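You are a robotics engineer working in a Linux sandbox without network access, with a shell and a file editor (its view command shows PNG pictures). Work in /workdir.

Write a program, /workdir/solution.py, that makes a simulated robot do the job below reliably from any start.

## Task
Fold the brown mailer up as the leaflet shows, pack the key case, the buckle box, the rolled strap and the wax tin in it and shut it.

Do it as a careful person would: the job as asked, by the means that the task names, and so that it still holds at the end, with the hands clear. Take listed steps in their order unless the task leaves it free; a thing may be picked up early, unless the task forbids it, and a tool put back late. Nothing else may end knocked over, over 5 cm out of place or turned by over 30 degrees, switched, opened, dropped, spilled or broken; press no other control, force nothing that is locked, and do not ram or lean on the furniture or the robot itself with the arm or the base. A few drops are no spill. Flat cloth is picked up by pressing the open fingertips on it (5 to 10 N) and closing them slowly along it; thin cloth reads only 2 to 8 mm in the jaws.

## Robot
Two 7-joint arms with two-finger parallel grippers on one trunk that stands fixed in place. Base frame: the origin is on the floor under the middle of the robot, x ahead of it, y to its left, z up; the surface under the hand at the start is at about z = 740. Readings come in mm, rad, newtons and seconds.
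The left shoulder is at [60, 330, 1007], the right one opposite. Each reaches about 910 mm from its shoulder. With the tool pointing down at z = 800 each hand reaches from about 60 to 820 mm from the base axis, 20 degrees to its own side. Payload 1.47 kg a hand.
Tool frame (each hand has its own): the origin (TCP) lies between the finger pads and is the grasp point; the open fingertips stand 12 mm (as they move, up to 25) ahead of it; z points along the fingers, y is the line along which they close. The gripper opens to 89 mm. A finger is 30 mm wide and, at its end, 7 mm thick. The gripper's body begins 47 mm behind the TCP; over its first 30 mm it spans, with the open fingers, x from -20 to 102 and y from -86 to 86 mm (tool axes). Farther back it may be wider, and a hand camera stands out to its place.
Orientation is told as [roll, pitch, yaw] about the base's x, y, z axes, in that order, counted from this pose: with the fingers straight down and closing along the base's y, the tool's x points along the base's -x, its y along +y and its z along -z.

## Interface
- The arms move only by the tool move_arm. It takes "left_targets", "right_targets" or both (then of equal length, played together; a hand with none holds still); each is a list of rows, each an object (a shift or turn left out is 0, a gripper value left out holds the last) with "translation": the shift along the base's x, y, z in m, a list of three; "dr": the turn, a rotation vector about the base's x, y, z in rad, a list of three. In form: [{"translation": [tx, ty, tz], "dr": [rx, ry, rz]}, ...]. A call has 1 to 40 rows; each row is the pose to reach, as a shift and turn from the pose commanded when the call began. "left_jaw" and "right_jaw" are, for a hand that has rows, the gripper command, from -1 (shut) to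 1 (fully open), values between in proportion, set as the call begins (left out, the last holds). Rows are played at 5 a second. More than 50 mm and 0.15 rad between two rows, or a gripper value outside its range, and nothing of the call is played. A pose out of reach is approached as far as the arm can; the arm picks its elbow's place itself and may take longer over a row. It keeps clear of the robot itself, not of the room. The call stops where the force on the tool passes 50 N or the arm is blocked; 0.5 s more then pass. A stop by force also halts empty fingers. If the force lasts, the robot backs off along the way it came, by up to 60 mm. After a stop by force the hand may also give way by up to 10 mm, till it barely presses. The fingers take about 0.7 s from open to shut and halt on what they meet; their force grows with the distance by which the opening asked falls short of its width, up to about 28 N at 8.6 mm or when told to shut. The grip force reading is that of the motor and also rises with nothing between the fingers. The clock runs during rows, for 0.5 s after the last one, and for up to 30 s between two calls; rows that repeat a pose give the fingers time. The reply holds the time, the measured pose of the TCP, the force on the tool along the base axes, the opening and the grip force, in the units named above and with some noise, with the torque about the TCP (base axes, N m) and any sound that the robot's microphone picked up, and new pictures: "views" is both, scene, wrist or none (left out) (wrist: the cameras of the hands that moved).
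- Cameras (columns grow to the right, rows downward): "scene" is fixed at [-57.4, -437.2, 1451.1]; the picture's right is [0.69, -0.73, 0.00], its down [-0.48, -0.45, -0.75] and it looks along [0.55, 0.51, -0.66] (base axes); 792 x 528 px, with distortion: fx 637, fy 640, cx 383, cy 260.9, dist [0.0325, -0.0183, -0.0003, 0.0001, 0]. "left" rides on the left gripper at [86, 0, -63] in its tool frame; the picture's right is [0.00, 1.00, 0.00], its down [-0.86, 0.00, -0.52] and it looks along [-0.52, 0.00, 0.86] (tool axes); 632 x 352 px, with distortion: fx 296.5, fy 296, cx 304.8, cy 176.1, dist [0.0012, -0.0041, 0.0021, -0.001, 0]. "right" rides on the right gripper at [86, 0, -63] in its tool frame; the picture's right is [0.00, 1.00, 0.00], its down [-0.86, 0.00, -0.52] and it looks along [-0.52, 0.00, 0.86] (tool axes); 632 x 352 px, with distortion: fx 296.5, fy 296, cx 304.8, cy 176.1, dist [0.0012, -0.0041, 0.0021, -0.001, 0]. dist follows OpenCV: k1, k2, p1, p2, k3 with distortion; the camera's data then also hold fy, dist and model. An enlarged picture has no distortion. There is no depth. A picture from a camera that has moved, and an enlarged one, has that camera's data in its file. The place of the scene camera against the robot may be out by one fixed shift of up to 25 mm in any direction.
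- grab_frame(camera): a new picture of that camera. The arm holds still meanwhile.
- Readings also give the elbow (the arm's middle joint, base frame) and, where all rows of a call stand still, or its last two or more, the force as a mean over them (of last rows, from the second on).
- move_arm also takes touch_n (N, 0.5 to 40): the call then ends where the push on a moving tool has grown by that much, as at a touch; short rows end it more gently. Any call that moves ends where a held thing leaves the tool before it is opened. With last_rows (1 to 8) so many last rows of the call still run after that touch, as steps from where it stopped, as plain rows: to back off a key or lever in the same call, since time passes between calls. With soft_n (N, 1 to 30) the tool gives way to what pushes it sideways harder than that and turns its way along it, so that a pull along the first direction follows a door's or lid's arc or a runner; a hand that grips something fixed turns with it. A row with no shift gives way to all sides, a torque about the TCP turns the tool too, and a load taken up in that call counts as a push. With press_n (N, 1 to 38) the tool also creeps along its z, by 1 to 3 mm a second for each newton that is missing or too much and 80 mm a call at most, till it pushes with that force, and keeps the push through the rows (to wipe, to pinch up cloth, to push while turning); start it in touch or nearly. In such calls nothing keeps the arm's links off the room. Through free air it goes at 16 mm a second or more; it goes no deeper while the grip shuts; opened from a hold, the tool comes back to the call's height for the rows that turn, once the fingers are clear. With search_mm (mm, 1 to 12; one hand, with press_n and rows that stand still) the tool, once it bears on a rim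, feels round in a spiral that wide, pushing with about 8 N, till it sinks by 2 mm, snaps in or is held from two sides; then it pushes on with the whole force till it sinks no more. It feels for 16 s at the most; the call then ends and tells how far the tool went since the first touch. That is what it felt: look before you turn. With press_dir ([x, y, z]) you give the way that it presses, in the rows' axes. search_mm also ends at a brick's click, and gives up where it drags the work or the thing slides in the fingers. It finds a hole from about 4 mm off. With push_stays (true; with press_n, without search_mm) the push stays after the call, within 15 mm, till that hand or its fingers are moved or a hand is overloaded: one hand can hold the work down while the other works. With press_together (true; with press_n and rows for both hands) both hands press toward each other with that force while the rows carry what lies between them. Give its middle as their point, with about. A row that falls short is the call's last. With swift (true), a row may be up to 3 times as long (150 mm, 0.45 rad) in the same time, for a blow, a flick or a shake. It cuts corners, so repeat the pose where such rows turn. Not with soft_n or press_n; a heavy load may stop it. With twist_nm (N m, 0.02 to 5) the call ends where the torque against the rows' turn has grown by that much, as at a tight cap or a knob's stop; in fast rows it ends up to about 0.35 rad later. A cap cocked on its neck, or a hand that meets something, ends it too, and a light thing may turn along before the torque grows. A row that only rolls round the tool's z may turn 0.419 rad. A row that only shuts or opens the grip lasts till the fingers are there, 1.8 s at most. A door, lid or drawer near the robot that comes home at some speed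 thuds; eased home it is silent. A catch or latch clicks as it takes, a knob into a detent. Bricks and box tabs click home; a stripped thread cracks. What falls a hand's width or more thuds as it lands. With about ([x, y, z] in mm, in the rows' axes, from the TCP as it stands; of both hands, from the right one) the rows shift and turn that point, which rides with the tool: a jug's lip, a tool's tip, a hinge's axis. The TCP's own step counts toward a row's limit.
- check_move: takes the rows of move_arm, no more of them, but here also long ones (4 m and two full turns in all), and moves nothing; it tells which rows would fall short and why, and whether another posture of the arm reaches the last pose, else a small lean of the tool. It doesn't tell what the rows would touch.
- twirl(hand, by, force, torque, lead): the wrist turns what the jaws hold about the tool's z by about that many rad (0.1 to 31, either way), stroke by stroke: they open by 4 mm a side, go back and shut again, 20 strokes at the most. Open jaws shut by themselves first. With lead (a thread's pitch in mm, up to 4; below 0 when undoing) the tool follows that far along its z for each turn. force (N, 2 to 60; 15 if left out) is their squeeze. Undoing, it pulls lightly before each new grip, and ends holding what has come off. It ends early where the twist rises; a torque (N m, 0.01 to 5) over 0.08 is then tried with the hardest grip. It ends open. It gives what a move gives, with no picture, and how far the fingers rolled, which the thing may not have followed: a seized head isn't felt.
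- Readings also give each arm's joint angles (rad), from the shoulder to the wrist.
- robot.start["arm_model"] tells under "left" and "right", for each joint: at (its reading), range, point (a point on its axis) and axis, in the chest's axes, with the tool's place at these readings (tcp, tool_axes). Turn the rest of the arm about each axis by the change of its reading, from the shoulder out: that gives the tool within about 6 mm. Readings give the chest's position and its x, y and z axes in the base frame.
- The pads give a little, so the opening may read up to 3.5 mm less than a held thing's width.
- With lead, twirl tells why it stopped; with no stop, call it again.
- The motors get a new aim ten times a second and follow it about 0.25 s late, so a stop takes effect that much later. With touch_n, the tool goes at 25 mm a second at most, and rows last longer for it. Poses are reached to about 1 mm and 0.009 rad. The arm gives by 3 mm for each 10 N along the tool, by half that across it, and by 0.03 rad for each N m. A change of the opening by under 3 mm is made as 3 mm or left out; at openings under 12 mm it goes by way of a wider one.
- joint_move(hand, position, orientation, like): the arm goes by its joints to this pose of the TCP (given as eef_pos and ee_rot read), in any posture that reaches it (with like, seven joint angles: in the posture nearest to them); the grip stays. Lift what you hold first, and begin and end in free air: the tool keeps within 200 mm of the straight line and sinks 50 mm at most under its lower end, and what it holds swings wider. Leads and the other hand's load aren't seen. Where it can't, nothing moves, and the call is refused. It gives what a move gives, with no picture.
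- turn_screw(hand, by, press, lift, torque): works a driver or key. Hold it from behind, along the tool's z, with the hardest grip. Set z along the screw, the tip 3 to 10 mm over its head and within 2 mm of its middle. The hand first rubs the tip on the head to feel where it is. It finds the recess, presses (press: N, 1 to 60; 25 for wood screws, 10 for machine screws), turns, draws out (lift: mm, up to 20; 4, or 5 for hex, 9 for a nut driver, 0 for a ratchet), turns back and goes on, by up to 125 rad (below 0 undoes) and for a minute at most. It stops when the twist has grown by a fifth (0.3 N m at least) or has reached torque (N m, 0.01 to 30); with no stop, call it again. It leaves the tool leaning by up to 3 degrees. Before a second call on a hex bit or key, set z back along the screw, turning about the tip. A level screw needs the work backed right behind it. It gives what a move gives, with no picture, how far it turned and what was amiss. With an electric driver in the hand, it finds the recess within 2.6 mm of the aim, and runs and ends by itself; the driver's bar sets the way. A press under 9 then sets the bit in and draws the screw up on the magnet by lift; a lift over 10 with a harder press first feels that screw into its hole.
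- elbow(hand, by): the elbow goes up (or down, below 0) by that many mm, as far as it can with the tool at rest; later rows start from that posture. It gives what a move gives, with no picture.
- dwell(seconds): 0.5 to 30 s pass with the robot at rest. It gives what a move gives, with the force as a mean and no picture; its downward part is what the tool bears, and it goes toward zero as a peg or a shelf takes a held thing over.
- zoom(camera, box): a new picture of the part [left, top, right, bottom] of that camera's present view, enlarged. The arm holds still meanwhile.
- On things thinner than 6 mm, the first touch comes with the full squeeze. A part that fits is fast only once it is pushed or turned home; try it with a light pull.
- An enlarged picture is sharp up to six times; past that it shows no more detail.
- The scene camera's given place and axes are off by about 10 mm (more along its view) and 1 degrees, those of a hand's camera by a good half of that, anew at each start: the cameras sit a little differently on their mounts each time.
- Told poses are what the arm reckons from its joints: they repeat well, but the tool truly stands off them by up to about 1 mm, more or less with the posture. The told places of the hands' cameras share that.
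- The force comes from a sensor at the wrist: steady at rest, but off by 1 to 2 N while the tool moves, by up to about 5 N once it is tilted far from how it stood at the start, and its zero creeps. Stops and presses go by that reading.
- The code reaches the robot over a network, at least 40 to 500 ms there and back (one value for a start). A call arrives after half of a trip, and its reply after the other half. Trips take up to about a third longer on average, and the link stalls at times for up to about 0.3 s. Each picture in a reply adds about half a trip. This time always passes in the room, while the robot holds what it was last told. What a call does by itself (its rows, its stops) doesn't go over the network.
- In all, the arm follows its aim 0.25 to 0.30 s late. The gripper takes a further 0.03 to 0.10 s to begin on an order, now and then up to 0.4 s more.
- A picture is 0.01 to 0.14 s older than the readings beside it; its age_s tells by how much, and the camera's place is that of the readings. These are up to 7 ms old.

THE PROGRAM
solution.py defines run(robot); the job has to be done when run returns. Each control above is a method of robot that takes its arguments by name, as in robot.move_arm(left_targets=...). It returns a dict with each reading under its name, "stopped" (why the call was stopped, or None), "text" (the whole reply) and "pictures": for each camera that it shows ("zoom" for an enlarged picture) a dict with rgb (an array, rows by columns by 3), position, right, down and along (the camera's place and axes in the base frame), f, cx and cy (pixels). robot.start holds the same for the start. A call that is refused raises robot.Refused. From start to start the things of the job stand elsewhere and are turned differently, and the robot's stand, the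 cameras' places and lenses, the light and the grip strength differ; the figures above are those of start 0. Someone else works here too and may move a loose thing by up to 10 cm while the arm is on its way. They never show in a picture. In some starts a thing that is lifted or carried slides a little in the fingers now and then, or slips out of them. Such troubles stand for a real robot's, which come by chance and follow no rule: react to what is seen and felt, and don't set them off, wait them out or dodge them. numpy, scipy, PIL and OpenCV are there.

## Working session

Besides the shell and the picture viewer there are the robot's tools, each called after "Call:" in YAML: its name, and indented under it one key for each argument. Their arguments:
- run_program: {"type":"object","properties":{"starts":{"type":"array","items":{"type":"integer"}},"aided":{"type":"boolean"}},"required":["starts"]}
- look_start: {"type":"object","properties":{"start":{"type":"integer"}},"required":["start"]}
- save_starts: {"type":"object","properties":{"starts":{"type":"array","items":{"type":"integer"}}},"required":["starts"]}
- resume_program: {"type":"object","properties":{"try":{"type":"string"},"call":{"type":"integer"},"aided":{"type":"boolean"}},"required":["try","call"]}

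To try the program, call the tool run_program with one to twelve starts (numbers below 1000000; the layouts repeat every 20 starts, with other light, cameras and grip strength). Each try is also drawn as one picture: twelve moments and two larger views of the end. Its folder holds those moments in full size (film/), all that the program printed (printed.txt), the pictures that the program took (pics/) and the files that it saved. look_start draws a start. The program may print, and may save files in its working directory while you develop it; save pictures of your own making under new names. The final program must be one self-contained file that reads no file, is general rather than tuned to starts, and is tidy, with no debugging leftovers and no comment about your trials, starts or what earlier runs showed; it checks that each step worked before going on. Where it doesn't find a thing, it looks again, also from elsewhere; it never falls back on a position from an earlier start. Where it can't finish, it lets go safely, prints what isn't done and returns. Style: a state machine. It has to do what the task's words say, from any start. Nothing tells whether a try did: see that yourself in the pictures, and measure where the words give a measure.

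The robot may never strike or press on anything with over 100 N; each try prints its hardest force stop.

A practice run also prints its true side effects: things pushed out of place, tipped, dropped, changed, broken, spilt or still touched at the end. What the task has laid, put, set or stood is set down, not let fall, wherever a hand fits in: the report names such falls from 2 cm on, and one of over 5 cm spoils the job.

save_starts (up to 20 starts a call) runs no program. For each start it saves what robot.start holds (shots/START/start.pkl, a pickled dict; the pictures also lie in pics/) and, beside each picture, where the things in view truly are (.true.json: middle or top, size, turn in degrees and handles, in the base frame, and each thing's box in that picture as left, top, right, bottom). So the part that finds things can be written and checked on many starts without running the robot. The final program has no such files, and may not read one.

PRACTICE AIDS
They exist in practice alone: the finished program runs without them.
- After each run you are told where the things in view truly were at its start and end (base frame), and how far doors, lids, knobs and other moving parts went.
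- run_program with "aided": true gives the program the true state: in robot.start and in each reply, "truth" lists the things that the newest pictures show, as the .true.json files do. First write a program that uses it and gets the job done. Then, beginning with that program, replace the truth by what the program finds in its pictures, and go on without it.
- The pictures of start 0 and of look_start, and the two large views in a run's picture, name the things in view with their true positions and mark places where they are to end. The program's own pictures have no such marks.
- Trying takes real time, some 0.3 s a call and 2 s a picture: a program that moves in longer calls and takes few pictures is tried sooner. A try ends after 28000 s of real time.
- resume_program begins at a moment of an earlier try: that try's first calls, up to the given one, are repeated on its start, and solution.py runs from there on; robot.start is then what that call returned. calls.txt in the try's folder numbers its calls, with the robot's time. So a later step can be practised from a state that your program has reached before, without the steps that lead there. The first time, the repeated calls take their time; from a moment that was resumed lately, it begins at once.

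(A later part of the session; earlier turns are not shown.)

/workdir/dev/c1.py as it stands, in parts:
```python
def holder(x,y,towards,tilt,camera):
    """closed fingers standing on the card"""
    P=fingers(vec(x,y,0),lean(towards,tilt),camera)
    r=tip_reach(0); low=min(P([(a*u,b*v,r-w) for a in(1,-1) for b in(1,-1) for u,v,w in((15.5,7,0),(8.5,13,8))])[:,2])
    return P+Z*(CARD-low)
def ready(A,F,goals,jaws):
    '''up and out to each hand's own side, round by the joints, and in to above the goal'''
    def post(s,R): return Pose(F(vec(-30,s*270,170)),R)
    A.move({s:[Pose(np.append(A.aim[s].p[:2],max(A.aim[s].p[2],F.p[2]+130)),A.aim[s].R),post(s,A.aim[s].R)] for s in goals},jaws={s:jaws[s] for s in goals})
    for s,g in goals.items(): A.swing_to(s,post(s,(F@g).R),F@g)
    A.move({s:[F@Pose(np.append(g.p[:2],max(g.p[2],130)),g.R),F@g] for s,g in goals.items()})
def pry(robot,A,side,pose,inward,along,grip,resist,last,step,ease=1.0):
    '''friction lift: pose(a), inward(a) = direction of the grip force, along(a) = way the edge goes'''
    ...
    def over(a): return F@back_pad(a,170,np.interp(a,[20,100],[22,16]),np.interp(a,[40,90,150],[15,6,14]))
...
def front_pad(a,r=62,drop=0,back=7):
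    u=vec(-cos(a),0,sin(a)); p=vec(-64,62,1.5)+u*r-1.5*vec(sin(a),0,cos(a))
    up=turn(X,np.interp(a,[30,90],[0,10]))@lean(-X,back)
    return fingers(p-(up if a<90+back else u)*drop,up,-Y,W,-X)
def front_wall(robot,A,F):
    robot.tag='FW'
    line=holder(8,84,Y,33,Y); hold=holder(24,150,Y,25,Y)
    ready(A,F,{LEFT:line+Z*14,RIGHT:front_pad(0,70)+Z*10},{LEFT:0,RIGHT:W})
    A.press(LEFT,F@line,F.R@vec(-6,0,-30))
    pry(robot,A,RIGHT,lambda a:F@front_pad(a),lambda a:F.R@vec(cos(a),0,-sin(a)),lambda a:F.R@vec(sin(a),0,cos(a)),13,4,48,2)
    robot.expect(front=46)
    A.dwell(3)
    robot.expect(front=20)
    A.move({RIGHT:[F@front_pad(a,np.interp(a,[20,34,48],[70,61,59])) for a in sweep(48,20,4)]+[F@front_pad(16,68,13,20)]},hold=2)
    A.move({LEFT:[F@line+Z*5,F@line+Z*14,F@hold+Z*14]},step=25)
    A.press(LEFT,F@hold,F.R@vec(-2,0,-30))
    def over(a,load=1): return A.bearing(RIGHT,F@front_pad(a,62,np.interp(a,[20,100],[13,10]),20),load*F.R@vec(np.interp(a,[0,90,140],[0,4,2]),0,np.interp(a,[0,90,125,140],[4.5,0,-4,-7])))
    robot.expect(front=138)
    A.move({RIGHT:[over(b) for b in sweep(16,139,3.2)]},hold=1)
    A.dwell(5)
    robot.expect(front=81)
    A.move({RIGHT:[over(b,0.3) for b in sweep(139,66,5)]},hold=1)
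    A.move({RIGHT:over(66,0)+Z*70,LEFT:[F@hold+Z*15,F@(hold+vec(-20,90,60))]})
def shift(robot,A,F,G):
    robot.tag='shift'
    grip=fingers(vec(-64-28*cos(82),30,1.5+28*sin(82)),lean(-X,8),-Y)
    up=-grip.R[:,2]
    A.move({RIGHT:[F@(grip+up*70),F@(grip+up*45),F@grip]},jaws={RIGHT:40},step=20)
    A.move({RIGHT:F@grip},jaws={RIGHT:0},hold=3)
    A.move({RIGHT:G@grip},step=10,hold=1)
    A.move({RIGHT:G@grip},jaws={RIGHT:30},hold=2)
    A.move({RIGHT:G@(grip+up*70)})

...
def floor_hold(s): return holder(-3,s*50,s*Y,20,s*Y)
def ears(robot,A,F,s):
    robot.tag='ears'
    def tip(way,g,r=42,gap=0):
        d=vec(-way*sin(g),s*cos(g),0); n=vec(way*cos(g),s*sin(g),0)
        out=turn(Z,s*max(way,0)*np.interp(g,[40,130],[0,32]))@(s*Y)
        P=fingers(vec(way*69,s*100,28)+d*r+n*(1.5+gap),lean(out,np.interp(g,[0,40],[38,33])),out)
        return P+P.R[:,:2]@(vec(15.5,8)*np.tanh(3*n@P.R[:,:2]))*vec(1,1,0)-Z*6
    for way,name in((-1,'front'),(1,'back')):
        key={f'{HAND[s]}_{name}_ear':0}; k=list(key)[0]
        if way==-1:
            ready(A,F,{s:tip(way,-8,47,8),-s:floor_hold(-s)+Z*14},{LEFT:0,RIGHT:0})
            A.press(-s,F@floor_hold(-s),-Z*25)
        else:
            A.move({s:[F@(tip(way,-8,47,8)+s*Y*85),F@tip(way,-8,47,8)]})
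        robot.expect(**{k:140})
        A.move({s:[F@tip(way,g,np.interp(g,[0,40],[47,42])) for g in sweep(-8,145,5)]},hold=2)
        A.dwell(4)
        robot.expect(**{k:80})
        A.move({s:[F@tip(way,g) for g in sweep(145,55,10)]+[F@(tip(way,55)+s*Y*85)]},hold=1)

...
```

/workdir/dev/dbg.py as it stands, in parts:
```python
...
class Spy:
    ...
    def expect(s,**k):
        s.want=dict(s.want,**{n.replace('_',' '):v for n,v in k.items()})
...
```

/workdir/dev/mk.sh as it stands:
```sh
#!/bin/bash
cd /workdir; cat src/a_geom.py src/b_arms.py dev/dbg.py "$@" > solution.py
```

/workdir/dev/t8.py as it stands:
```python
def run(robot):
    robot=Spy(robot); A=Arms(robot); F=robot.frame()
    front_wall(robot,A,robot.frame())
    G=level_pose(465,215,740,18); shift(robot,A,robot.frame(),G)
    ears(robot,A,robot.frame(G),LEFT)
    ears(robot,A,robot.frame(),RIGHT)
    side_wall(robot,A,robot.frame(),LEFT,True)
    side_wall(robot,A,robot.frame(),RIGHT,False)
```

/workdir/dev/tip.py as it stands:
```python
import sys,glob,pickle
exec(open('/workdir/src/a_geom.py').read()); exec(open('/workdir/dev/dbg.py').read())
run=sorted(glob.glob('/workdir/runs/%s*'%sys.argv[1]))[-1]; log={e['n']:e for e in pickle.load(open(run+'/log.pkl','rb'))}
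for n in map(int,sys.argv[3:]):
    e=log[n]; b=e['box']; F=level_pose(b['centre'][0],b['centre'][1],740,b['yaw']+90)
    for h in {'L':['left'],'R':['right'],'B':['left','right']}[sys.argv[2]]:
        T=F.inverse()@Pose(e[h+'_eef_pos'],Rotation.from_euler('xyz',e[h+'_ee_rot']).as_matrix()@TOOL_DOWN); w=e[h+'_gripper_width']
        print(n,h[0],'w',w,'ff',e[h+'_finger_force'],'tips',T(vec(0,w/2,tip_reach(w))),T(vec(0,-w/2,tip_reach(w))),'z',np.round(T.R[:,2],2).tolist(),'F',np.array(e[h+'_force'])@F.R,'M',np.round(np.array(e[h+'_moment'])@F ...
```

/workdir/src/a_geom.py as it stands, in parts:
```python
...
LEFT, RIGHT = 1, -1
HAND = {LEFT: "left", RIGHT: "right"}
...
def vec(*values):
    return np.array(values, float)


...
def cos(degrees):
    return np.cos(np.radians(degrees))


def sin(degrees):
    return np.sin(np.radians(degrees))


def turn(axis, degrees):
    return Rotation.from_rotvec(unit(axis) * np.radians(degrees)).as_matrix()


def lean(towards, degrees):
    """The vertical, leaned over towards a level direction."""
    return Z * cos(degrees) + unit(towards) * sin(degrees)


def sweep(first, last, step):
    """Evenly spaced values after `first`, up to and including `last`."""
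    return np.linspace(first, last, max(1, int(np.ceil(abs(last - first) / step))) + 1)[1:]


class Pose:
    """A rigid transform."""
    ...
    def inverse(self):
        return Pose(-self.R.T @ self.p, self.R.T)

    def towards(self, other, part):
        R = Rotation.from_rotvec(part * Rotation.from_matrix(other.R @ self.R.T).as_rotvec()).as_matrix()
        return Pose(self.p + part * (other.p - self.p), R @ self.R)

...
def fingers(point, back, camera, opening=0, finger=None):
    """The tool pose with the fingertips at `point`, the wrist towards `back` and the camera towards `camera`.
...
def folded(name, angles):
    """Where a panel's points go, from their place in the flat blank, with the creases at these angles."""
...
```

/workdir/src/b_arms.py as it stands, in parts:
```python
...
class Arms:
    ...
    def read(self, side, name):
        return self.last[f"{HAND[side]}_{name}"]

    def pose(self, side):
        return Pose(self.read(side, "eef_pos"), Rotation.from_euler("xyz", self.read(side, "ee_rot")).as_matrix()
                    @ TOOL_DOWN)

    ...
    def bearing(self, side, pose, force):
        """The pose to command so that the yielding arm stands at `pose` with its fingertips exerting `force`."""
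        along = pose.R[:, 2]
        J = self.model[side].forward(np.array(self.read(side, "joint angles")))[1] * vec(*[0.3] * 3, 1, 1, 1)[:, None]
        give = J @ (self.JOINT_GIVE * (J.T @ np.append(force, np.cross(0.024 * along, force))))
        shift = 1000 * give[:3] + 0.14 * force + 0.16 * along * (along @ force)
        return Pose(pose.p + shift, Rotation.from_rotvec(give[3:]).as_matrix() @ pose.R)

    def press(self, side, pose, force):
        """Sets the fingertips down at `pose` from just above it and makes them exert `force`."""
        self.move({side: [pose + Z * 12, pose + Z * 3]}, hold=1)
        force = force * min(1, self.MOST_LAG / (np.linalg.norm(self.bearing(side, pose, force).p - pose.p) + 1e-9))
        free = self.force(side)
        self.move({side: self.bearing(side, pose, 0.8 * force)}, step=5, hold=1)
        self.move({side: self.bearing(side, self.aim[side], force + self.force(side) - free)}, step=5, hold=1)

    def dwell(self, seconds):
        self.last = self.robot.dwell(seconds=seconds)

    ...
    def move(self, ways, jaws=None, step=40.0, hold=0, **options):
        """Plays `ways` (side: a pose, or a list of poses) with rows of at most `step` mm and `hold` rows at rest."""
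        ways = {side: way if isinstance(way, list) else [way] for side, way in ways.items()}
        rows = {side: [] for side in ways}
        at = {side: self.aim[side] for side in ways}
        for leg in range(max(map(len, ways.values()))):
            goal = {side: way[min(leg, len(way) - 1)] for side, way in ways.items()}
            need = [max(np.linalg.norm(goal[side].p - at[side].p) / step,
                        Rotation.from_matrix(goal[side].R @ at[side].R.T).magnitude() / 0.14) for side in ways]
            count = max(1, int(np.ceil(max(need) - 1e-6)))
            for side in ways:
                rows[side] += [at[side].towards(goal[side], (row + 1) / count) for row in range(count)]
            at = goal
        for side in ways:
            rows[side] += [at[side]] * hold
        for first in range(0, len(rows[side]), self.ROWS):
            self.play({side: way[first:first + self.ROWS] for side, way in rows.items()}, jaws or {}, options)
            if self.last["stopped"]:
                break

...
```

View /workdir/pics/v.png

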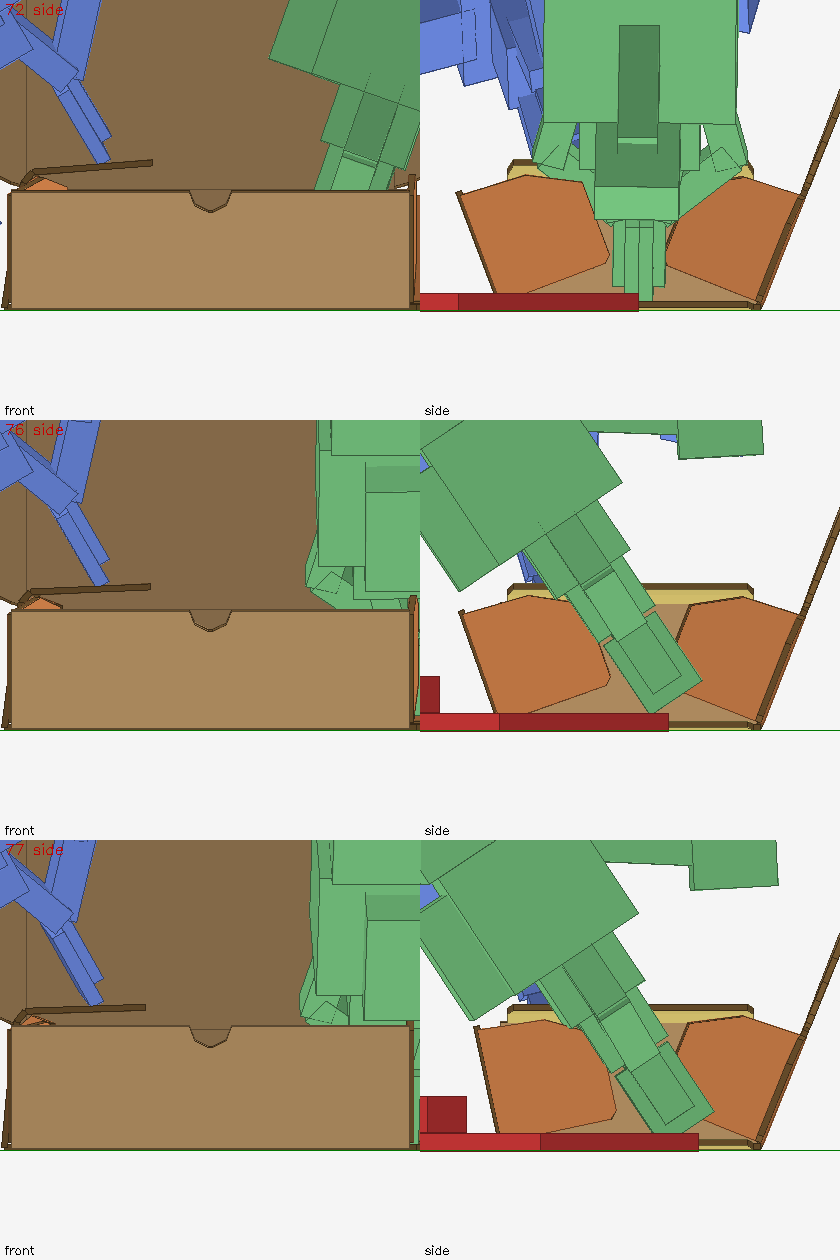

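```bash
cd /workdir; python3 - <<'E'
s=open('src/b_arms.py').read()
s=s.replace('''            for side in ways:
                rows[side] += [at[side].towards(goal[side], (row + 1) / count) for row in range(count)]
''','''            pause = count > 1 and step > 20 and leg + 1 < legs  # lets the lagging arm reach a corner
            for side in ways:
                rows[side] += [at[side].towards(goal[side], (row + 1) / count) for row in range(count)]
                rows[side] += [goal[side]] * pause
''').replace('''        for leg in range(max(map(len, ways.values()))):
''','''        legs = max(map(len, ways.values()))
        for leg in range(legs):
''')
open('src/b_arms.py','w').write(s)
s=open('dev/c1.py').read()
old=s[s.index("    def over(a,load=1)"):s.index("    A.move({RIGHT:over(66,0)")]
new='''    def over(a,load=1): return A.bearing(RIGHT,F@front_pad(a,62,np.interp(a,[20,100],[13,10]),20),load*F.R@vec(np.interp(a,[0,90,125,150],[0,4,2,0]),0,np.interp(a,[0,90,125,140,152],[4.5,0,-4,-8,-14])))
    robot.expect(front=120)
    A.move({RIGHT:[over(b) for b in sweep(16,120,3)]})
    robot.expect(front=152,left_front_ear=-40,right_front_ear=-40)
    A.move({RIGHT:[over(b) for b in sweep(120,152,1.5)]},hold=1)
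    A.dwell(8)
    robot.expect(front=88,left_front_ear=-18,right_front_ear=-18)
    A.move({RIGHT:[over(b,0.3) for b in sweep(152,70,5)]},hold=1)
'''
s=s.replace(old,new).replace("over(66,0)","over(70,0)").replace("cos(82)","cos(88)").replace("sin(82)","sin(88)").replace("lean(-X,8),-Y)","lean(-X,2),-Y)")
s=s[:s.index("def ears")]+'''def support(R,n,opening=0):
    """how far a closed pair of fingertips reaches along n beyond their middle"""
    return R[:,:2]@(vec(15.5,8)*np.tanh(3*n@R[:,:2]))
def ears(robot,A,F,s):
    robot.tag='ears'
    def tip(way,g,r=42,gap=0):
        wall='back' if way>0 else 'front'; name=f'{HAND[s]} {wall} ear'
        T=folded(name,{wall:76 if way>0 else 87,name:g})
        out=turn(Z,s*max(way,0)*np.interp(g,[40,130],[0,32]))@(s*Y)
        P=fingers(T(vec(way*(64+(12 if way>0 else 18)),s*(100+r),-gap)),lean(out,33),out)
        return P-support(P.R,T.R[:,2])*vec(1,1,0)
    for way,name,g0 in((-1,'front',-38),(1,'back',-14)):
        k=f'{HAND[s]}_{name}_ear'; start=tip(way,g0,47,4)
        if way==-1:
            ready(A,F,{s:start+s*Y*60,-s:floor_hold(-s)+Z*14},{LEFT:0,RIGHT:0})
            A.press(-s,F@floor_hold(-s),-Z*25)
        else:
            A.move({s:F@(start+s*Y*75)},hold=1)
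        A.move({s:F@start},step=20)
        robot.expect(**{k:140})
        A.move({s:[F@tip(way,g,np.interp(g,[0,40],[47,42])) for g in sweep(g0,143,5)]},hold=2)
        A.dwell(4)
        robot.expect(**{k:80})
        A.move({s:[F@tip(way,g) for g in sweep(143,55,10)]+[F@(tip(way,55)+s*Y*85)]},hold=1)

def side_wall(robot,A,F,s,first):
    robot.tag='side'; n=HAND[s]; out=s*Y
    def ex(o,t=0,i=0): robot.expect(**{n+'_outer':o,n+'_top':t,n+'_inner':i})
    def rim(a): return F@fingers(vec(-60-15.5,s*(103+102*cos(a)),102*sin(a)),Z,X)
    near=holder(-3,s*55,-out,10,-out)
    ready(A,F,{s:F.inverse()@rim(0)+vec(-8,0,12),-s:near+Z*14},{LEFT:0,RIGHT:0})
    A.press(-s,F@near,F.R@vec(-3,0,-32))
    pry(robot,A,s,rim,lambda a:F.R@X,lambda a:F.R@vec(0,-s*sin(a),cos(a)),5.2,1.7,42,1.5)
    ex(40); A.dwell(3); ex(16)
    A.move({s:[A.bearing(s,rim(a),F.R@X*np.interp(a,[18,30],[0,5])) for a in sweep(42,18,4)]+[rim(18)-F.R@X*10]})
    def hand(u,z,tilt,w,finger,pitch=17): return F@fingers(vec(-30,s*u,z),turn(X,-s*tilt)@lean(-X,pitch),X,w,finger)
    def lift(a,r=113,w=0): return hand(103+r*cos(a)+9*sin(a)+4,1.5+r*sin(a)-9*cos(a),35,w,-out,np.interp(a,[20,70],[0,17]))
    A.move({s:[rim(18)+F.R@vec(-10,s*60,0),lift(11,150)],-s:[F@near+Z*30,F@floor_hold(-s)+Z*30]},step=25)
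    A.press(-s,F@floor_hold(-s),-Z*25)
    def roll(f,w,tilt,outer=86,r=46):
        name=n+' inner'; half=(f+90-outer)/2
        T=folded(name,{n+' outer':outer,n+' top':half,name:half})
        R=(F.inverse()@hand(0,0,tilt,w,-out)).R; normal=T.R[:,2]; away=R[:,1]*np.sign(R[:,1]@-out)
        reach=15.5*abs(R[:,0]@normal)+max(0,7*away@normal)
        p=T(vec(0,s*(173+r),-reach))
        return hand(s*p[1],p[2],tilt,w,-out)
    ex(84); robot.expect(**{n+'_front_ear':85,n+'_back_ear':85})
    A.move({s:[lift(11)]+[lift(a,np.interp(a,[40,75],[113,118])) for a in sweep(11,78,4)]+[roll(0,0,35)]},step=15,hold=1)
    A.move({s:roll(0,56,35)},jaws={s:56},hold=1)
    ex(86,44,44)
    A.move({s:[roll(f,56,np.interp(f,[0,85],[35,30])) for f in sweep(0,85,5)]},hold=2)
    if first:
        name=HAND[-s]+' back ear'
        def pull(a,gap=0): return F@(fingers(folded('back',{'back':a})@Pose()(vec(0,0,0)) if 0 else folded(name,{'back':a,name:84})(vec(64+51.6+gap,-s*146,1.5)),lean(-X,18),-out))
        A.move({-s:[F@floor_hold(-s)+Z*5,F@floor_hold(-s)+Z*85,pull(70,20),pull(70,3)]},step=25,hold=1)
        robot.expect(back=90)
        A.move({-s:[A.bearing(-s,pull(a),-Z*np.interp(a,[70,74,88,92],[0,7,7,14])) for a in sweep(70,92,1.5)]},hold=2)
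    for f,w,tilt in ((108,52,20),(125,45,12),(140,37,6),(153,29,3),(165,21,0)):
        ex(84,(f+6)/2,(f+6)/2)
        A.move({s:roll(f,w,tilt,84,44)},jaws={s:w},step=4,hold=3)
    ex(90,90,90); robot.expect(**{n+'_front_ear':90,n+'_back_ear':90})
    grip=hand(99.5,23,0,0,None)
    A.move({s:grip},jaws={s:0},step=2,hold=5)
    A.move({s:grip},jaws={s:24},hold=2)
    A.move({h:A.pose(h)+Z*80 for h in HAND})
    robot.grab_frame(camera=n)
'''
s=s.replace("folded('back',{'back':a})@Pose()(vec(0,0,0)) if 0 else ","")
open('dev/c1.py','w').write(s)
E
dev/mk.sh dev/c1.py dev/t8.py; PL=1 python3 dev/fake.py 11 038 23 | grep -v "extra\|grip" | grep "ears\|side\|min\|SHORT\|Err\|line" | sed 's/[LR].plate.\(floor\|table\) -\?[0-9]*@[0-9]*;\? \?//g' | awk 'NF>2'
```

```text
left min [-0.7, -0.7, -0.6, 2.0, -0.1, 0.0, -1.1] max [0.4, 0.4, 0.9, 3.0, 1.7, 1.3, 2.0]
right min [0.1, 0.1, -0.5, 1.1, -0.2, 0.2, -0.5] max [1.6, 1.0, 0.5, 2.2, 1.1, 1.1, 2.6]
34 ears L.link/l front ear 3@3
35 ears L.plate/l front ear -3@32; L.rib/l front ear 0@39
37 ears L.plate/l front ear 2@1
38 ears L.plate/l inner 1@3; 
39 ears L.link/l back ear -1@4; L.rib/l back ear -0@4; L.blackbox/l wing 1@4
40 ears L.plate/l back ear -4@28; L.rib/l back ear 1@4; L.inlink/l front ear 2@28; L.plate/l outer 2@4
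42 ears L.plate/l back ear 3@1
50 ears R.link/r front ear 3@3
51 ears R.plate/r front ear -4@32; R.rib/r front ear 0@39
53 ears R.plate/r front ear 2@1
54 ears R.plate/r inner 1@3
55 ears R.link/r back ear -1@4; R.rib/r back ear -0@4; R.blackbox/r wing 1@4
56 ears R.plate/r back ear -4@28; R.rib/r back ear 1@4; R.inlink/r front ear 2@28; R.plate/r outer 2@4
58 ears R.plate/r back ear 3@1
67 side L.plate/l inner -2@4; 
70 side L.plate/l inner -2@5
75 side L.plate/l inner -4@23; L.rib/l inner -3@23
77 side L.plate/l outer -3@19; L.plate/l front ear 1@19; L.plate/l top 1@13
78 side L.plate/l inner -1@1; R.plate/r back ear 2@13
79 side R.plate/r back ear -3@14
80 side L.plate/l inner -4@3; L.plate/l front ear 0@1
81 side L.plate/l outer -1@1; L.plate/l front ear 3@1
82 side L.plate/l top 0@1; L.plate/l front ear 2@1
83 side L.plate/l top -2@1; L.inlink/l top 2@2; L.inlink/l outer 2@2
84 side L.plate/l outer -3@1; L.plate/l top -3@1; L.inlink/l outer -1@1; L.inlink/l top -1@1
85 side L.plate/l inner -5@6; L.plate/l outer -5@6; L.plate/l front ear -5@1; L.plate/l top -4@6; L.rib/l outer -4@1; L.rib/l top -4@1; L.inlink/l top -3@1
97 side R.plate/r inner -2@4; 
100 side R.plate/r inner -2@5
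105 side R.plate/r inner -4@23; R.rib/r inner -3@23
107 side R.plate/r outer -2@19; R.plate/r front ear 1@19; R.plate/r top 1@13
108 side R.plate/r inner -4@4; R.plate/r front ear 0@1
109 side R.plate/r outer -2@1; R.plate/r front ear 3@1
110 side R.plate/r top 0@1; R.plate/r front ear 2@1
111 side R.plate/r top -2@1; R.inlink/r top 2@2; R.inlink/r outer 2@2
112 side R.plate/r outer -3@1; R.plate/r top -3@1; R.inlink/r outer -1@1; R.inlink/r top -1@1
113 side R.plate/r inner -5@5; R.plate/r outer -5@6; R.plate/r front ear -5@1; R.plate/r top -4@6; R.rib/r outer -4@1; R.rib/r top -4@1; R.inlink/r top -3@1
```

```bash
cd /workdir; python3 - <<'E'
s=open('dev/c1.py').read()
s=s.replace("s*max(way,0)*np.interp(g,[40,130],[0,32])","s*max(way,0)*np.interp(g,[-20,40,130],[-20,0,32])").replace("(1,'back',-14)","(1,'back',-22)")
s=s.replace("roll(0,56,35)},jaws={s:56}","roll(0,60,35)},jaws={s:60}").replace("roll(f,56,np","roll(f,60,np").replace("(108,52,20),(125,45,12),(140,37,6),(153,29,3),(165,21,0)","(108,53,20),(125,46,12),(140,38,6),(153,30,3),(165,22,0)")
open('dev/c1.py','w').write(s)
E
dev/mk.sh dev/c1.py dev/t8.py; python3 dev/fake.py 11 038 23 | grep -v "extra\|grip" | grep "ears\|min\|SHORT\|Err\|line"
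```

```text
left min [-0.7, -0.7, -0.6, 2.0, -0.1, 0.0, -1.1] max [0.4, 0.5, 0.9, 3.0, 1.7, 1.3, 2.0]
right min [0.1, 0.1, -0.5, 0.8, -0.2, 0.2, -0.5] max [1.6, 1.2, 0.5, 2.2, 1.1, 1.3, 2.6]
34 ears L.link/l front ear 3@3
35 ears L.rib/l front ear 0@39
42 ears L.inlink/l front ear 2@1
50 ears R.link/r front ear 3@3
51 ears R.rib/r front ear 0@39
55 ears R.blackbox/r wing 3@4
58 ears R.inlink/r front ear 2@1
```

Call:
resume_program:
  try: "038_start11"
  call: 29
  aided: true

```text
start 11: the program crashed; ended at 287 s after 68 calls; force stops 0; side effects: mailer is still touched; picture: runs/040_start11/film.png
truly, at the start (base frame, mm): brown mailer middle [425.0, 232.0, 741.0], turned -107.0 degrees; key case middle [456.0, -230.0, 758.0], turned 82.0 degrees; brown mailer inside top [428.0, 231.0, 743.0], turned -107.0 degrees; buckle box middle [547.0, -245.0, 759.0], turned 82.0 degrees; rolled strap middle [560.0, -149.0, 759.0], turned 82.0 degrees; wax tin middle [470.0, -130.0, 758.0], turned 82.0 degrees; spares board middle [513.0, -195.0, 744.0], turned 82.0 degrees; brown mailer back wall middle [516.0, 203.0, 741.0], turned to -0.0 degrees (shut 90.0, open 0.0); brown mailer right outer wall middle [384.0, 103.0, 741.0], turned to 0.0 degrees (shut 90.0, open 0.0); brown mailer front wall middle [334.0, 261.0, 741.0], turned to 0.0 degrees (shut 90.0, open 0.0); brown mailer right back ear middle [476.0, 81.0, 741.0], turned to 0.0 degrees (shut 90.0, open 0.0); brown mailer right front ear middle [296.0, 138.0, 741.0], turned to -0.0 degrees (shut 90.0, open 0.0); brown mailer right wall top middle [374.0, 70.0, 741.0], turned to 0.0 degrees (shut 90.0, open 0.0); brown mailer left outer wall middle [465.0, 361.0, 741.0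], turned to 0.0 degrees (shut 90.0, open 0.0); brown mailer right inner wall middle [363.0, 37.0, 741.0], turned to 0.0 degrees (shut 90.0, open 0.0); brown mailer left back ear middle [553.0, 326.0, 741.0], turned to 0.0 degrees (shut 90.0, open 0.0)
truly, at the end (base frame, mm): brown mailer middle [462.0, 213.0, 741.0], turned -73.0 degrees; key case middle [456.0, -230.0, 758.0], turned 82.0 degrees; brown mailer inside top [466.0, 214.0, 743.0], turned -73.0 degrees; buckle box middle [547.0, -245.0, 759.0], turned 82.0 degrees; rolled strap middle [560.0, -149.0, 759.0], turned 82.0 degrees; wax tin middle [470.0, -130.0, 758.0], turned 82.0 degrees; brown mailer left front ear middle [394.0, 301.0, 775.0], turned to 80.4 degrees (shut 90.0, open 0.0); brown mailer left back ear middle [477.0, 327.0, 780.0], turned to 79.8 degrees (shut 90.0, open 0.0); brown mailer front wall middle [398.0, 192.0, 773.0], turned to 83.5 degrees (shut 90.0, open 0.0); brown mailer left outer wall middle [422.0, 341.0, 743.0], turned to 3.6 degrees (shut 90.0, open 0.0); brown mailer back wall middle [534.0, 235.0, 771.0], turned to 70.0 degrees (shut 90.0, open 0.0); brown mailer left wall top middle [412.0, 375.0, 746.0], turned to 0.1 degrees (shut 90.0, open 0.0); brown mailer left inner wall middle [401.0, 407.0, 748.0], turned to 0.5 degrees (shut 90.0, open 0.0); brown mailer lid middle [564.0, 244.0, 860.0], turned to 0.3 degrees (shut 90.0, open 0.0); brown mailer left lid wing middle [529.0, 355.0, 861.0], turned to 1.3 degrees (shut 90.0, open 0.0); brown mailer right front ear middle [456.0, 100.0, 775.0], turned to 78.5 degrees (shut 90.0, open 0.0)
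truly, parts that move: brown mailer back wall turns from 90 (shut) to 0 (open) degrees: -0 at the start, -0 to 75.6 on the way, 70 at the end; brown mailer right outer wall turns from 90 (shut) to 0 (open) degrees: 0 at the start, 0 to 0.4 on the way, 0 at the end; brown mailer front wall turns from 90 (shut) to 0 (open) degrees: 0 at the start, 0 to 142.7 on the way, 83.5 at the end; brown mailer right back ear turns from 90 (shut) to 0 (open) degrees: 0 at the start, -1.2 to 141.5 on the way, 81.6 at the end; brown mailer right front ear turns from 90 (shut) to 0 (open) degrees: -0 at the start, -13.5 to 136.3 on the way, 78.5 at the end; brown mailer right wall top turns from 90 (shut) to 0 (open) degrees: 0 at the start, -0.5 to 0 on the way, -0.3 at the end; brown mailer left outer wall turns from 90 (shut) to 0 (open) degrees: 0 at the start, -0.2 to 3.6 on the way, 3.6 at the end; brown mailer right inner wall turns from 90 (shut) to 0 (open) degrees: 0 at the start, 0 to 0.5 on the way, 0.4 at the end
L[4 -2 27]w0 R[-9 1 6]w64 (441,235,0) 23/0 RFE=-12 front=142 LFE=-12
19 t147 FW L[4 -2 25]w0 R[-8 1 5]w63 (442,235,0) 23/0 RFE=-14 LFE=-14
20 t151 FW L[4 -2 26]w0 R[-0 0 0]w60 (442,235,0) 23/0 RFE=-1 front=85 LFE=-1
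21 t154 FW L[-1 -0 -1]w0 R[-0 0 0]w60 (440,234,0) 24/0 
23 t158 shift L[-1 -0 -1]w0 R[-0 0 0]w3 (440,234,0) 24/0 front=88
24 t159 shift L[-1 -0 -1]w0 R[-0 0 0]w3 (465,214,0) 18/0 
25 t161 shift L[-1 -0 -1]w0 R[-0 0 0]w30 (465,214,-0) 18/0 front=85
32 t174 ears L[-1 -0 -0]w0 R[-3 -1 22]w0 (465,214,-0) 18/0 
33 t176 ears L[-1 -0 -0]w0 R[0 -0 26]w0 (465,214,-0) 18/0 
35 t186 ears L[-0 0 -0]w0 R[0 -0 25]w0 (465,214,-0) 18/0 LFE=139
37 t194 ears L[-1 0 -0]w0 R[0 -0 25]w0 (465,214,-0) 18/0 LFE=80
40 t205 ears L[-1 1 -0]w0 R[0 -0 25]w0 (465,214,-0) 18/0 LBE=138
42 t212 ears L[-0 -0 -0]w0 R[-0 -0 25]w0 (465,214,-0) 18/0 LBE=80 back=71
43 t215 ears L[-1 -0 -1]w0 R[-0 -0 0]w0 (463,212,-0) 18/0 
48 t224 ears L[-3 1 22]w0 R[-0 0 0]w0 (463,212,-0) 18/0 
49 t225 ears L[-2 -1 24]w0 R[-0 0 0]w0 (463,212,-0) 18/0 
51 t234 ears L[-2 -1 24]w0 R[0 -1 0]w0 (463,212,-0) 18/0 RFE=136 front=85
53 t242 ears L[-1 -1 24]w0 R[-0 0 0]w0 (463,212,-0) 18/0 RFE=78
56 t253 ears L[-2 -1 24]w0 R[-1 -0 0]w0 (463,212,-0) 18/0 RBE=142 back=72
58 t261 ears L[-2 -1 24]w0 R[-0 0 0]w0 (463,212,-0) 18/0 RBE=82 back=70
59 t264 side L[-1 0 -0]w0 R[-0 0 0]w0 (462,212,-0) 18/0 
64 t276 side L[-1 -0 -0]w0 R[-1 -1 18]w0 (462,213,-0) 18/0 
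65 t277 side L[-1 -0 -0]w0 R[1 -0 22]w0 (462,213,-0) 18/0 
67 t281 side L[-4 -1 -1]w0 R[1 -0 22]w0 (462,213,-0) 18/0 
extra 1.7
68 t287 side L[-1 -0 -0]w0 R[2 0 22]w0 (462,213,-0) 17/0 LO=4
grip 0.2 lift -0.6
Traceback (most recent call last):
  File "solution.py", line 520, in run
    side_wall(robot,A,robot.frame(),LEFT,True)
    ~~~~~~~~~^^^^^^^^^^^^^^^^^^^^^^^^^^^^^^^^^
  File "solution.py", line 480, in side_wall
    pry(robot,A,s,rim,lambda a:F.R@X,lambda a:F.R@vec(0,-s*sin(a),cos(a)),5.2,1.7,42,1.5)
    ~~~^^^^^^^^^^^^^^^^^^^^^^^^^^^^^^^^^^^^^^^^^^^^^^^^^^^^^^^^^^^^^^^^^^^^^^^^^^^^^^^^^^
  File "solution.py", line 372, in pry
    if f@inward(last)<1.5 and getattr(robot.r,'fake',0) is not True: raise Trouble('no lift')
                                                                     ^^^^^^^^^^^^^^^^^^^^^^^^
<run_path>.Trouble: no lift
```

```bash
cd /workdir; python3 dev/tip.py 040 B 65 66 67 68 | cut -c1-150;  python3 dev/tip.py 039 B 61 62 63 | cut -c1-150; python3 - <<'E'
import pickle
for r,ns in(('040',(65,66,67,68)),('039',(61,62,63))):
    for e in pickle.load(open(f'runs/{r}_start11/log.pkl','rb')):
        if e['n'] in ns: print(e['n'],e['box']['centre'],e['box']['yaw'],e['left_eef_pos'])
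E
grep -l press_n runs/*/solution.py | xargs grep -c "press_n=" | tr '\n' ' '
```

```text
65 l w 0.0 ff 18.4 tips [-83.2 203.6  11.7] [-83.2 203.6  11.7] z [0.0, 0.0, -1.0] F [-0.6 -0.3 -0.4] M [0.04, -0.11, -0.01]
65 r w 0.0 ff 19.8 tips [-4.  53.3  4.9] [-4.  53.3  4.9] z [0.0, 0.17, -0.99] F [ 0.9 -0.2 21.9] M [-0.29, -0.08, 0.0]
66 l w 0.0 ff 18.8 tips [-82.2 203.2   2.3] [-82.2 203.2   2.3] z [0.0, 0.0, -1.0] F [-0.5  0.4 -0.7] M [-0.06, -0.09, -0.01]
66 r w 0.0 ff 19.3 tips [-4.  53.3  4.9] [-4.  53.3  4.9] z [0.0, 0.17, -0.99] F [ 0.9 -0.2 21.9] M [-0.28, -0.09, 0.0]
67 l w 0.0 ff 18.7 tips [-73.2 203.6   2.5] [-73.2 203.6   2.5] z [0.0, -0.0, -1.0] F [-4.1 -0.7 -0.8] M [-0.03, -0.05, -0.04]
67 r w 0.0 ff 18.8 tips [-4.  53.3  4.9] [-4.  53.3  4.9] z [0.0, 0.17, -0.99] F [ 1.  -0.  21.7] M [-0.27, -0.1, 0.0]
68 l w 0.0 ff 18.5 tips [-72.7 175.6  71. ] [-72.7 175.6  71. ] z [0.01, -0.0, -1.0] F [-0.8 -0.1 -0.1] M [0.01, -0.12, -0.01]
68 r w 0.0 ff 18.9 tips [-4.6 53.2  4.9] [-4.6 53.2  4.9] z [0.0, 0.17, -0.99] F [ 1.5  0.2 21.5] M [-0.27, -0.12, 0.01]
61 l w 0.0 ff 18.9 tips [-83.  204.5   2.4] [-83.  204.5   2.4] z [-0.0, -0.0, -1.0] F [-0.5  0.2 -0.4] M [-0.03, -0.08, 0.0]
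61 r w 0.0 ff 18.9 tips [-3.8 54.6  4.8] [-3.8 54.6  4.8] z [0.0, 0.16, -0.99] F [ 2.3  0.8 20.3] M [-0.23, -0.13, 0.01]
62 l w 0.0 ff 18.5 tips [-75.  204.9   1.7] [-75.  204.9   1.7] z [-0.01, 0.0, -1.0] F [-5.9  0.1 -0.8] M [0.04, 0.02, -0.02]
62 r w 0.0 ff 19.2 tips [-3.8 54.6  4.8] [-3.8 54.6  4.8] z [0.0, 0.16, -0.99] F [ 2.7  0.8 20.3] M [-0.22, -0.11, 0.01]
63 l w 0.0 ff 19.1 tips [-74.  178.5  68.8] [-74.  178.5  68.8] z [-0.0, -0.0, -1.0] F [-6.1  1.8 -0.4] M [0.08, 0.01, 0.0]
63 r w 0.0 ff 18.7 tips [-3.5 54.5  4.8] [-3.5 54.5  4.8] z [0.0, 0.16, -0.99] F [ 3.2  1.  20.1] M [-0.23, -0.13, 0.01]
65 [462.0, 213.0, 741.0] -72.0 [319.9, 380.9, 776.3]
66 [462.0, 213.0, 741.0] -72.0 [321.0, 380.8, 766.9]
67 [462.0, 213.0, 741.0] -72.0 [329.4, 384.0, 767.1]
68 [462.0, 213.0, 741.0] -73.0 [340.9, 359.7, 835.6]
61 [483.0, 230.0, 741.0] -69.0 [332.2, 391.3, 767.0]
62 [483.0, 230.0, 741.0] -69.0 [339.7, 394.4, 766.3]
63 [483.0, 230.0, 741.0] -69.0 [350.0, 370.2, 833.4]
runs/018_start2/solution.py:1 runs/022_start11/solution.py:3 runs/023_start11/solution.py:3 runs/024_start11/solution.py:3 runs/025_start11/solution.py:1 runs/026_start11/solution.py:1 runs/027_start11/solution.py:0 runs/028_start11/solution.py:0 runs/029_start11/solution.py:0 runs/030_start11/solution.py:0 runs/031_start11/solution.py:0 runs/032_start11/solution.py:0 runs/033_start11/solution.py:0 runs/034_start11/solution.py:0 runs/035_start11/solution.py:0 runs/036_start11/solution.py:0 runs/037_start11/solution.py:0 runs/038_start11/solution.py:0 runs/039_start11/solution.py:0 runs/040_start11/solution.py:0 
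```

```bash
cd /workdir; ls; ls dev src runs | head -100; cat src/a_geom.py
```

```text
dev
fake
pics
runs
shots
solution.py
src
start0
dev:
c1.py
comp.py
dbg.py
fake.py
gv.py
jl.py
lib0.py
mk.sh
ortho.py
over.py
t1.py
t2.py
t3.py
t4.py
t5.py
t6.py
t7.py
t8.py
t9.py
tip.py
view.py

runs:
002_start2
003_start4
004_start2
005_start2
006_start2
007_start2
008_start2
009_start2
010_start2
011_start2
012_start2
013_start2
014_start2
015_start2
016_start2
017_start2
018_start2
019_start2
020_start2
021_start2
022_start11
023_start11
024_start11
025_start11
026_start11
027_start11
028_start11
029_start11
030_start11
031_start11
032_start11
033_start11
034_start11
035_start11
036_start11
037_start11
038_start11
039_start11
040_start11

src:
a_geom.py
b_arms.py
import cv2
import numpy as np
from scipy.spatial.transform import Rotation

# ---------------------------------------------------------------- geometry
# Lengths are in mm and angles in degrees unless a name says otherwise.

X, Y, Z = np.eye(3)
LEFT, RIGHT = 1, -1
HAND = {LEFT: "left", RIGHT: "right"}
TOOL_DOWN = np.diag([-1.0, 1.0, -1.0])


def vec(*values):
    return np.array(values, float)


def unit(v):
    return np.asarray(v, float) / np.linalg.norm(v)


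def cos(degrees):
    return np.cos(np.radians(degrees))


def sin(degrees):
    return np.sin(np.radians(degrees))


def turn(axis, degrees):
    return Rotation.from_rotvec(unit(axis) * np.radians(degrees)).as_matrix()


def lean(towards, degrees):
    """The vertical, leaned over towards a level direction."""
    return Z * cos(degrees) + unit(towards) * sin(degrees)


def sweep(first, last, step):
    """Evenly spaced values after `first`, up to and including `last`."""
    return np.linspace(first, last, max(1, int(np.ceil(abs(last - first) / step))) + 1)[1:]


class Pose:
    """A rigid transform."""

    def __init__(self, p=(0, 0, 0), R=np.eye(3)):
        self.p, self.R = np.array(p, float), R

    def __matmul__(self, other):
        return Pose(self.p + self.R @ other.p, self.R @ other.R)

    def __call__(self, points):
        return np.asarray(points, float) @ self.R.T + self.p

    def __add__(self, shift):
        return Pose(self.p + shift, self.R)

    def __sub__(self, shift):
        return Pose(self.p - shift, self.R)

    def inverse(self):
        return Pose(-self.R.T @ self.p, self.R.T)

    def towards(self, other, part):
        R = Rotation.from_rotvec(part * Rotation.from_matrix(other.R @ self.R.T).as_rotvec()).as_matrix()
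        return Pose(self.p + part * (other.p - self.p), R @ self.R)

    @property
    def yaw(self):
        return np.degrees(np.arctan2(self.R[1, 0], self.R[0, 0]))


def level_pose(x, y, z, yaw):
    return Pose((x, y, z), turn(Z, yaw))


def tip_reach(opening):
    """How far the fingertips stand ahead of the TCP."""
    return np.interp(opening, [0, 20, 30, 45, 60, 70, 80, 89], [24.6, 25.4, 25.1, 23.7, 21.2, 18.9, 15.8, 12.2])


def fingers(point, back, camera, opening=0, finger=None):
    """The tool pose with the fingertips at `point`, the wrist towards `back` and the camera towards `camera`.

    `point` is midway between the tips or, where `finger` gives a direction, the inner edge of the tip on that side.
    """
    z = -unit(back)
    x = unit(camera - (camera @ z) * z)
    y = np.cross(z, x)
    across = 0 if finger is None else np.sign(finger @ y) * opening / 2
    return Pose(point - y * across - z * tip_reach(opening), np.column_stack([x, y, z]))


# ---------------------------------------------------------------- the mailer
# Its frame lies on the table under the middle of its floor, X towards the lid and Y to the left.

CARD = 3.0


def both_sides(half):
    return half + [(x, -y) for x, y in reversed(half)]


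def blank_panels():
    """name: (parent, outward direction, distance of the crease from the middle, outline in the flat blank)"""
    panels = {
        "floor": (None, None, 0, both_sides([(-64, 103), (64, 103)])),
        "front": ("floor", -X, 64, both_sides([(-64, 99.7), (-126, 99.7), (-126, 10.5), (-119, 7.8), (-115.5, 1)])),
        "back": ("floor", X, 64, both_sides([(64, 99.7), (127, 99.7)])),
        "lid": ("back", X, 127, both_sides([(127, 92), (252, 92)])),
        "tuck": ("lid", X, 252, both_sides([(252, 87), (286, 87), (294.5, 85.3), (301.5, 80.5), (306.3, 73.5),
                                            (308, 65)])),
    }
    ear = [(66.5, 100), (66.5, 156), (70, 159.5), (108.5, 159.5), (122, 134), (124, 100)]
    wing = [(128.5, 92), (131, 100), (135.5, 109), (143, 118), (153, 127), (166, 135.5), (182, 145.5),
            (225, 145.5), (244, 92)]
    for side, name in HAND.items():
        def flap(parent, crease, outline, way=1):
            return parent, side * Y, crease, [(x * way, y * side) for x, y in outline]
        panels[name + " front ear"] = flap("front", 100, ear, -1)
        panels[name + " back ear"] = flap("back", 100, ear)
        panels[name + " wing"] = flap("lid", 92, wing)
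        panels[name + " outer"] = flap("floor", 103, [(-65, 103), (-65, 166), (65, 166), (65, 103)])
        panels[name + " top"] = flap(name + " outer", 166, [(-61.5, 166), (-61.5, 173), (61.5, 173), (61.5, 166)])
        panels[name + " inner"] = flap(name + " top", 173, [(-61.5, 173), (-58.5, 233.3), (58.5, 233.3), (61.5, 173)])
    return panels


PANELS = blank_panels()


def folded(name, angles):
    """Where a panel's points go, from their place in the flat blank, with the creases at these angles."""
    parent, outward, crease, _ = PANELS[name]
    if parent is None:
        return Pose()
    R = turn(np.cross(outward, Z), angles.get(name, 0.0))
    pivot = outward * crease + Z * CARD / 2
    return folded(parent, angles) @ Pose(pivot - R @ pivot, R)
```

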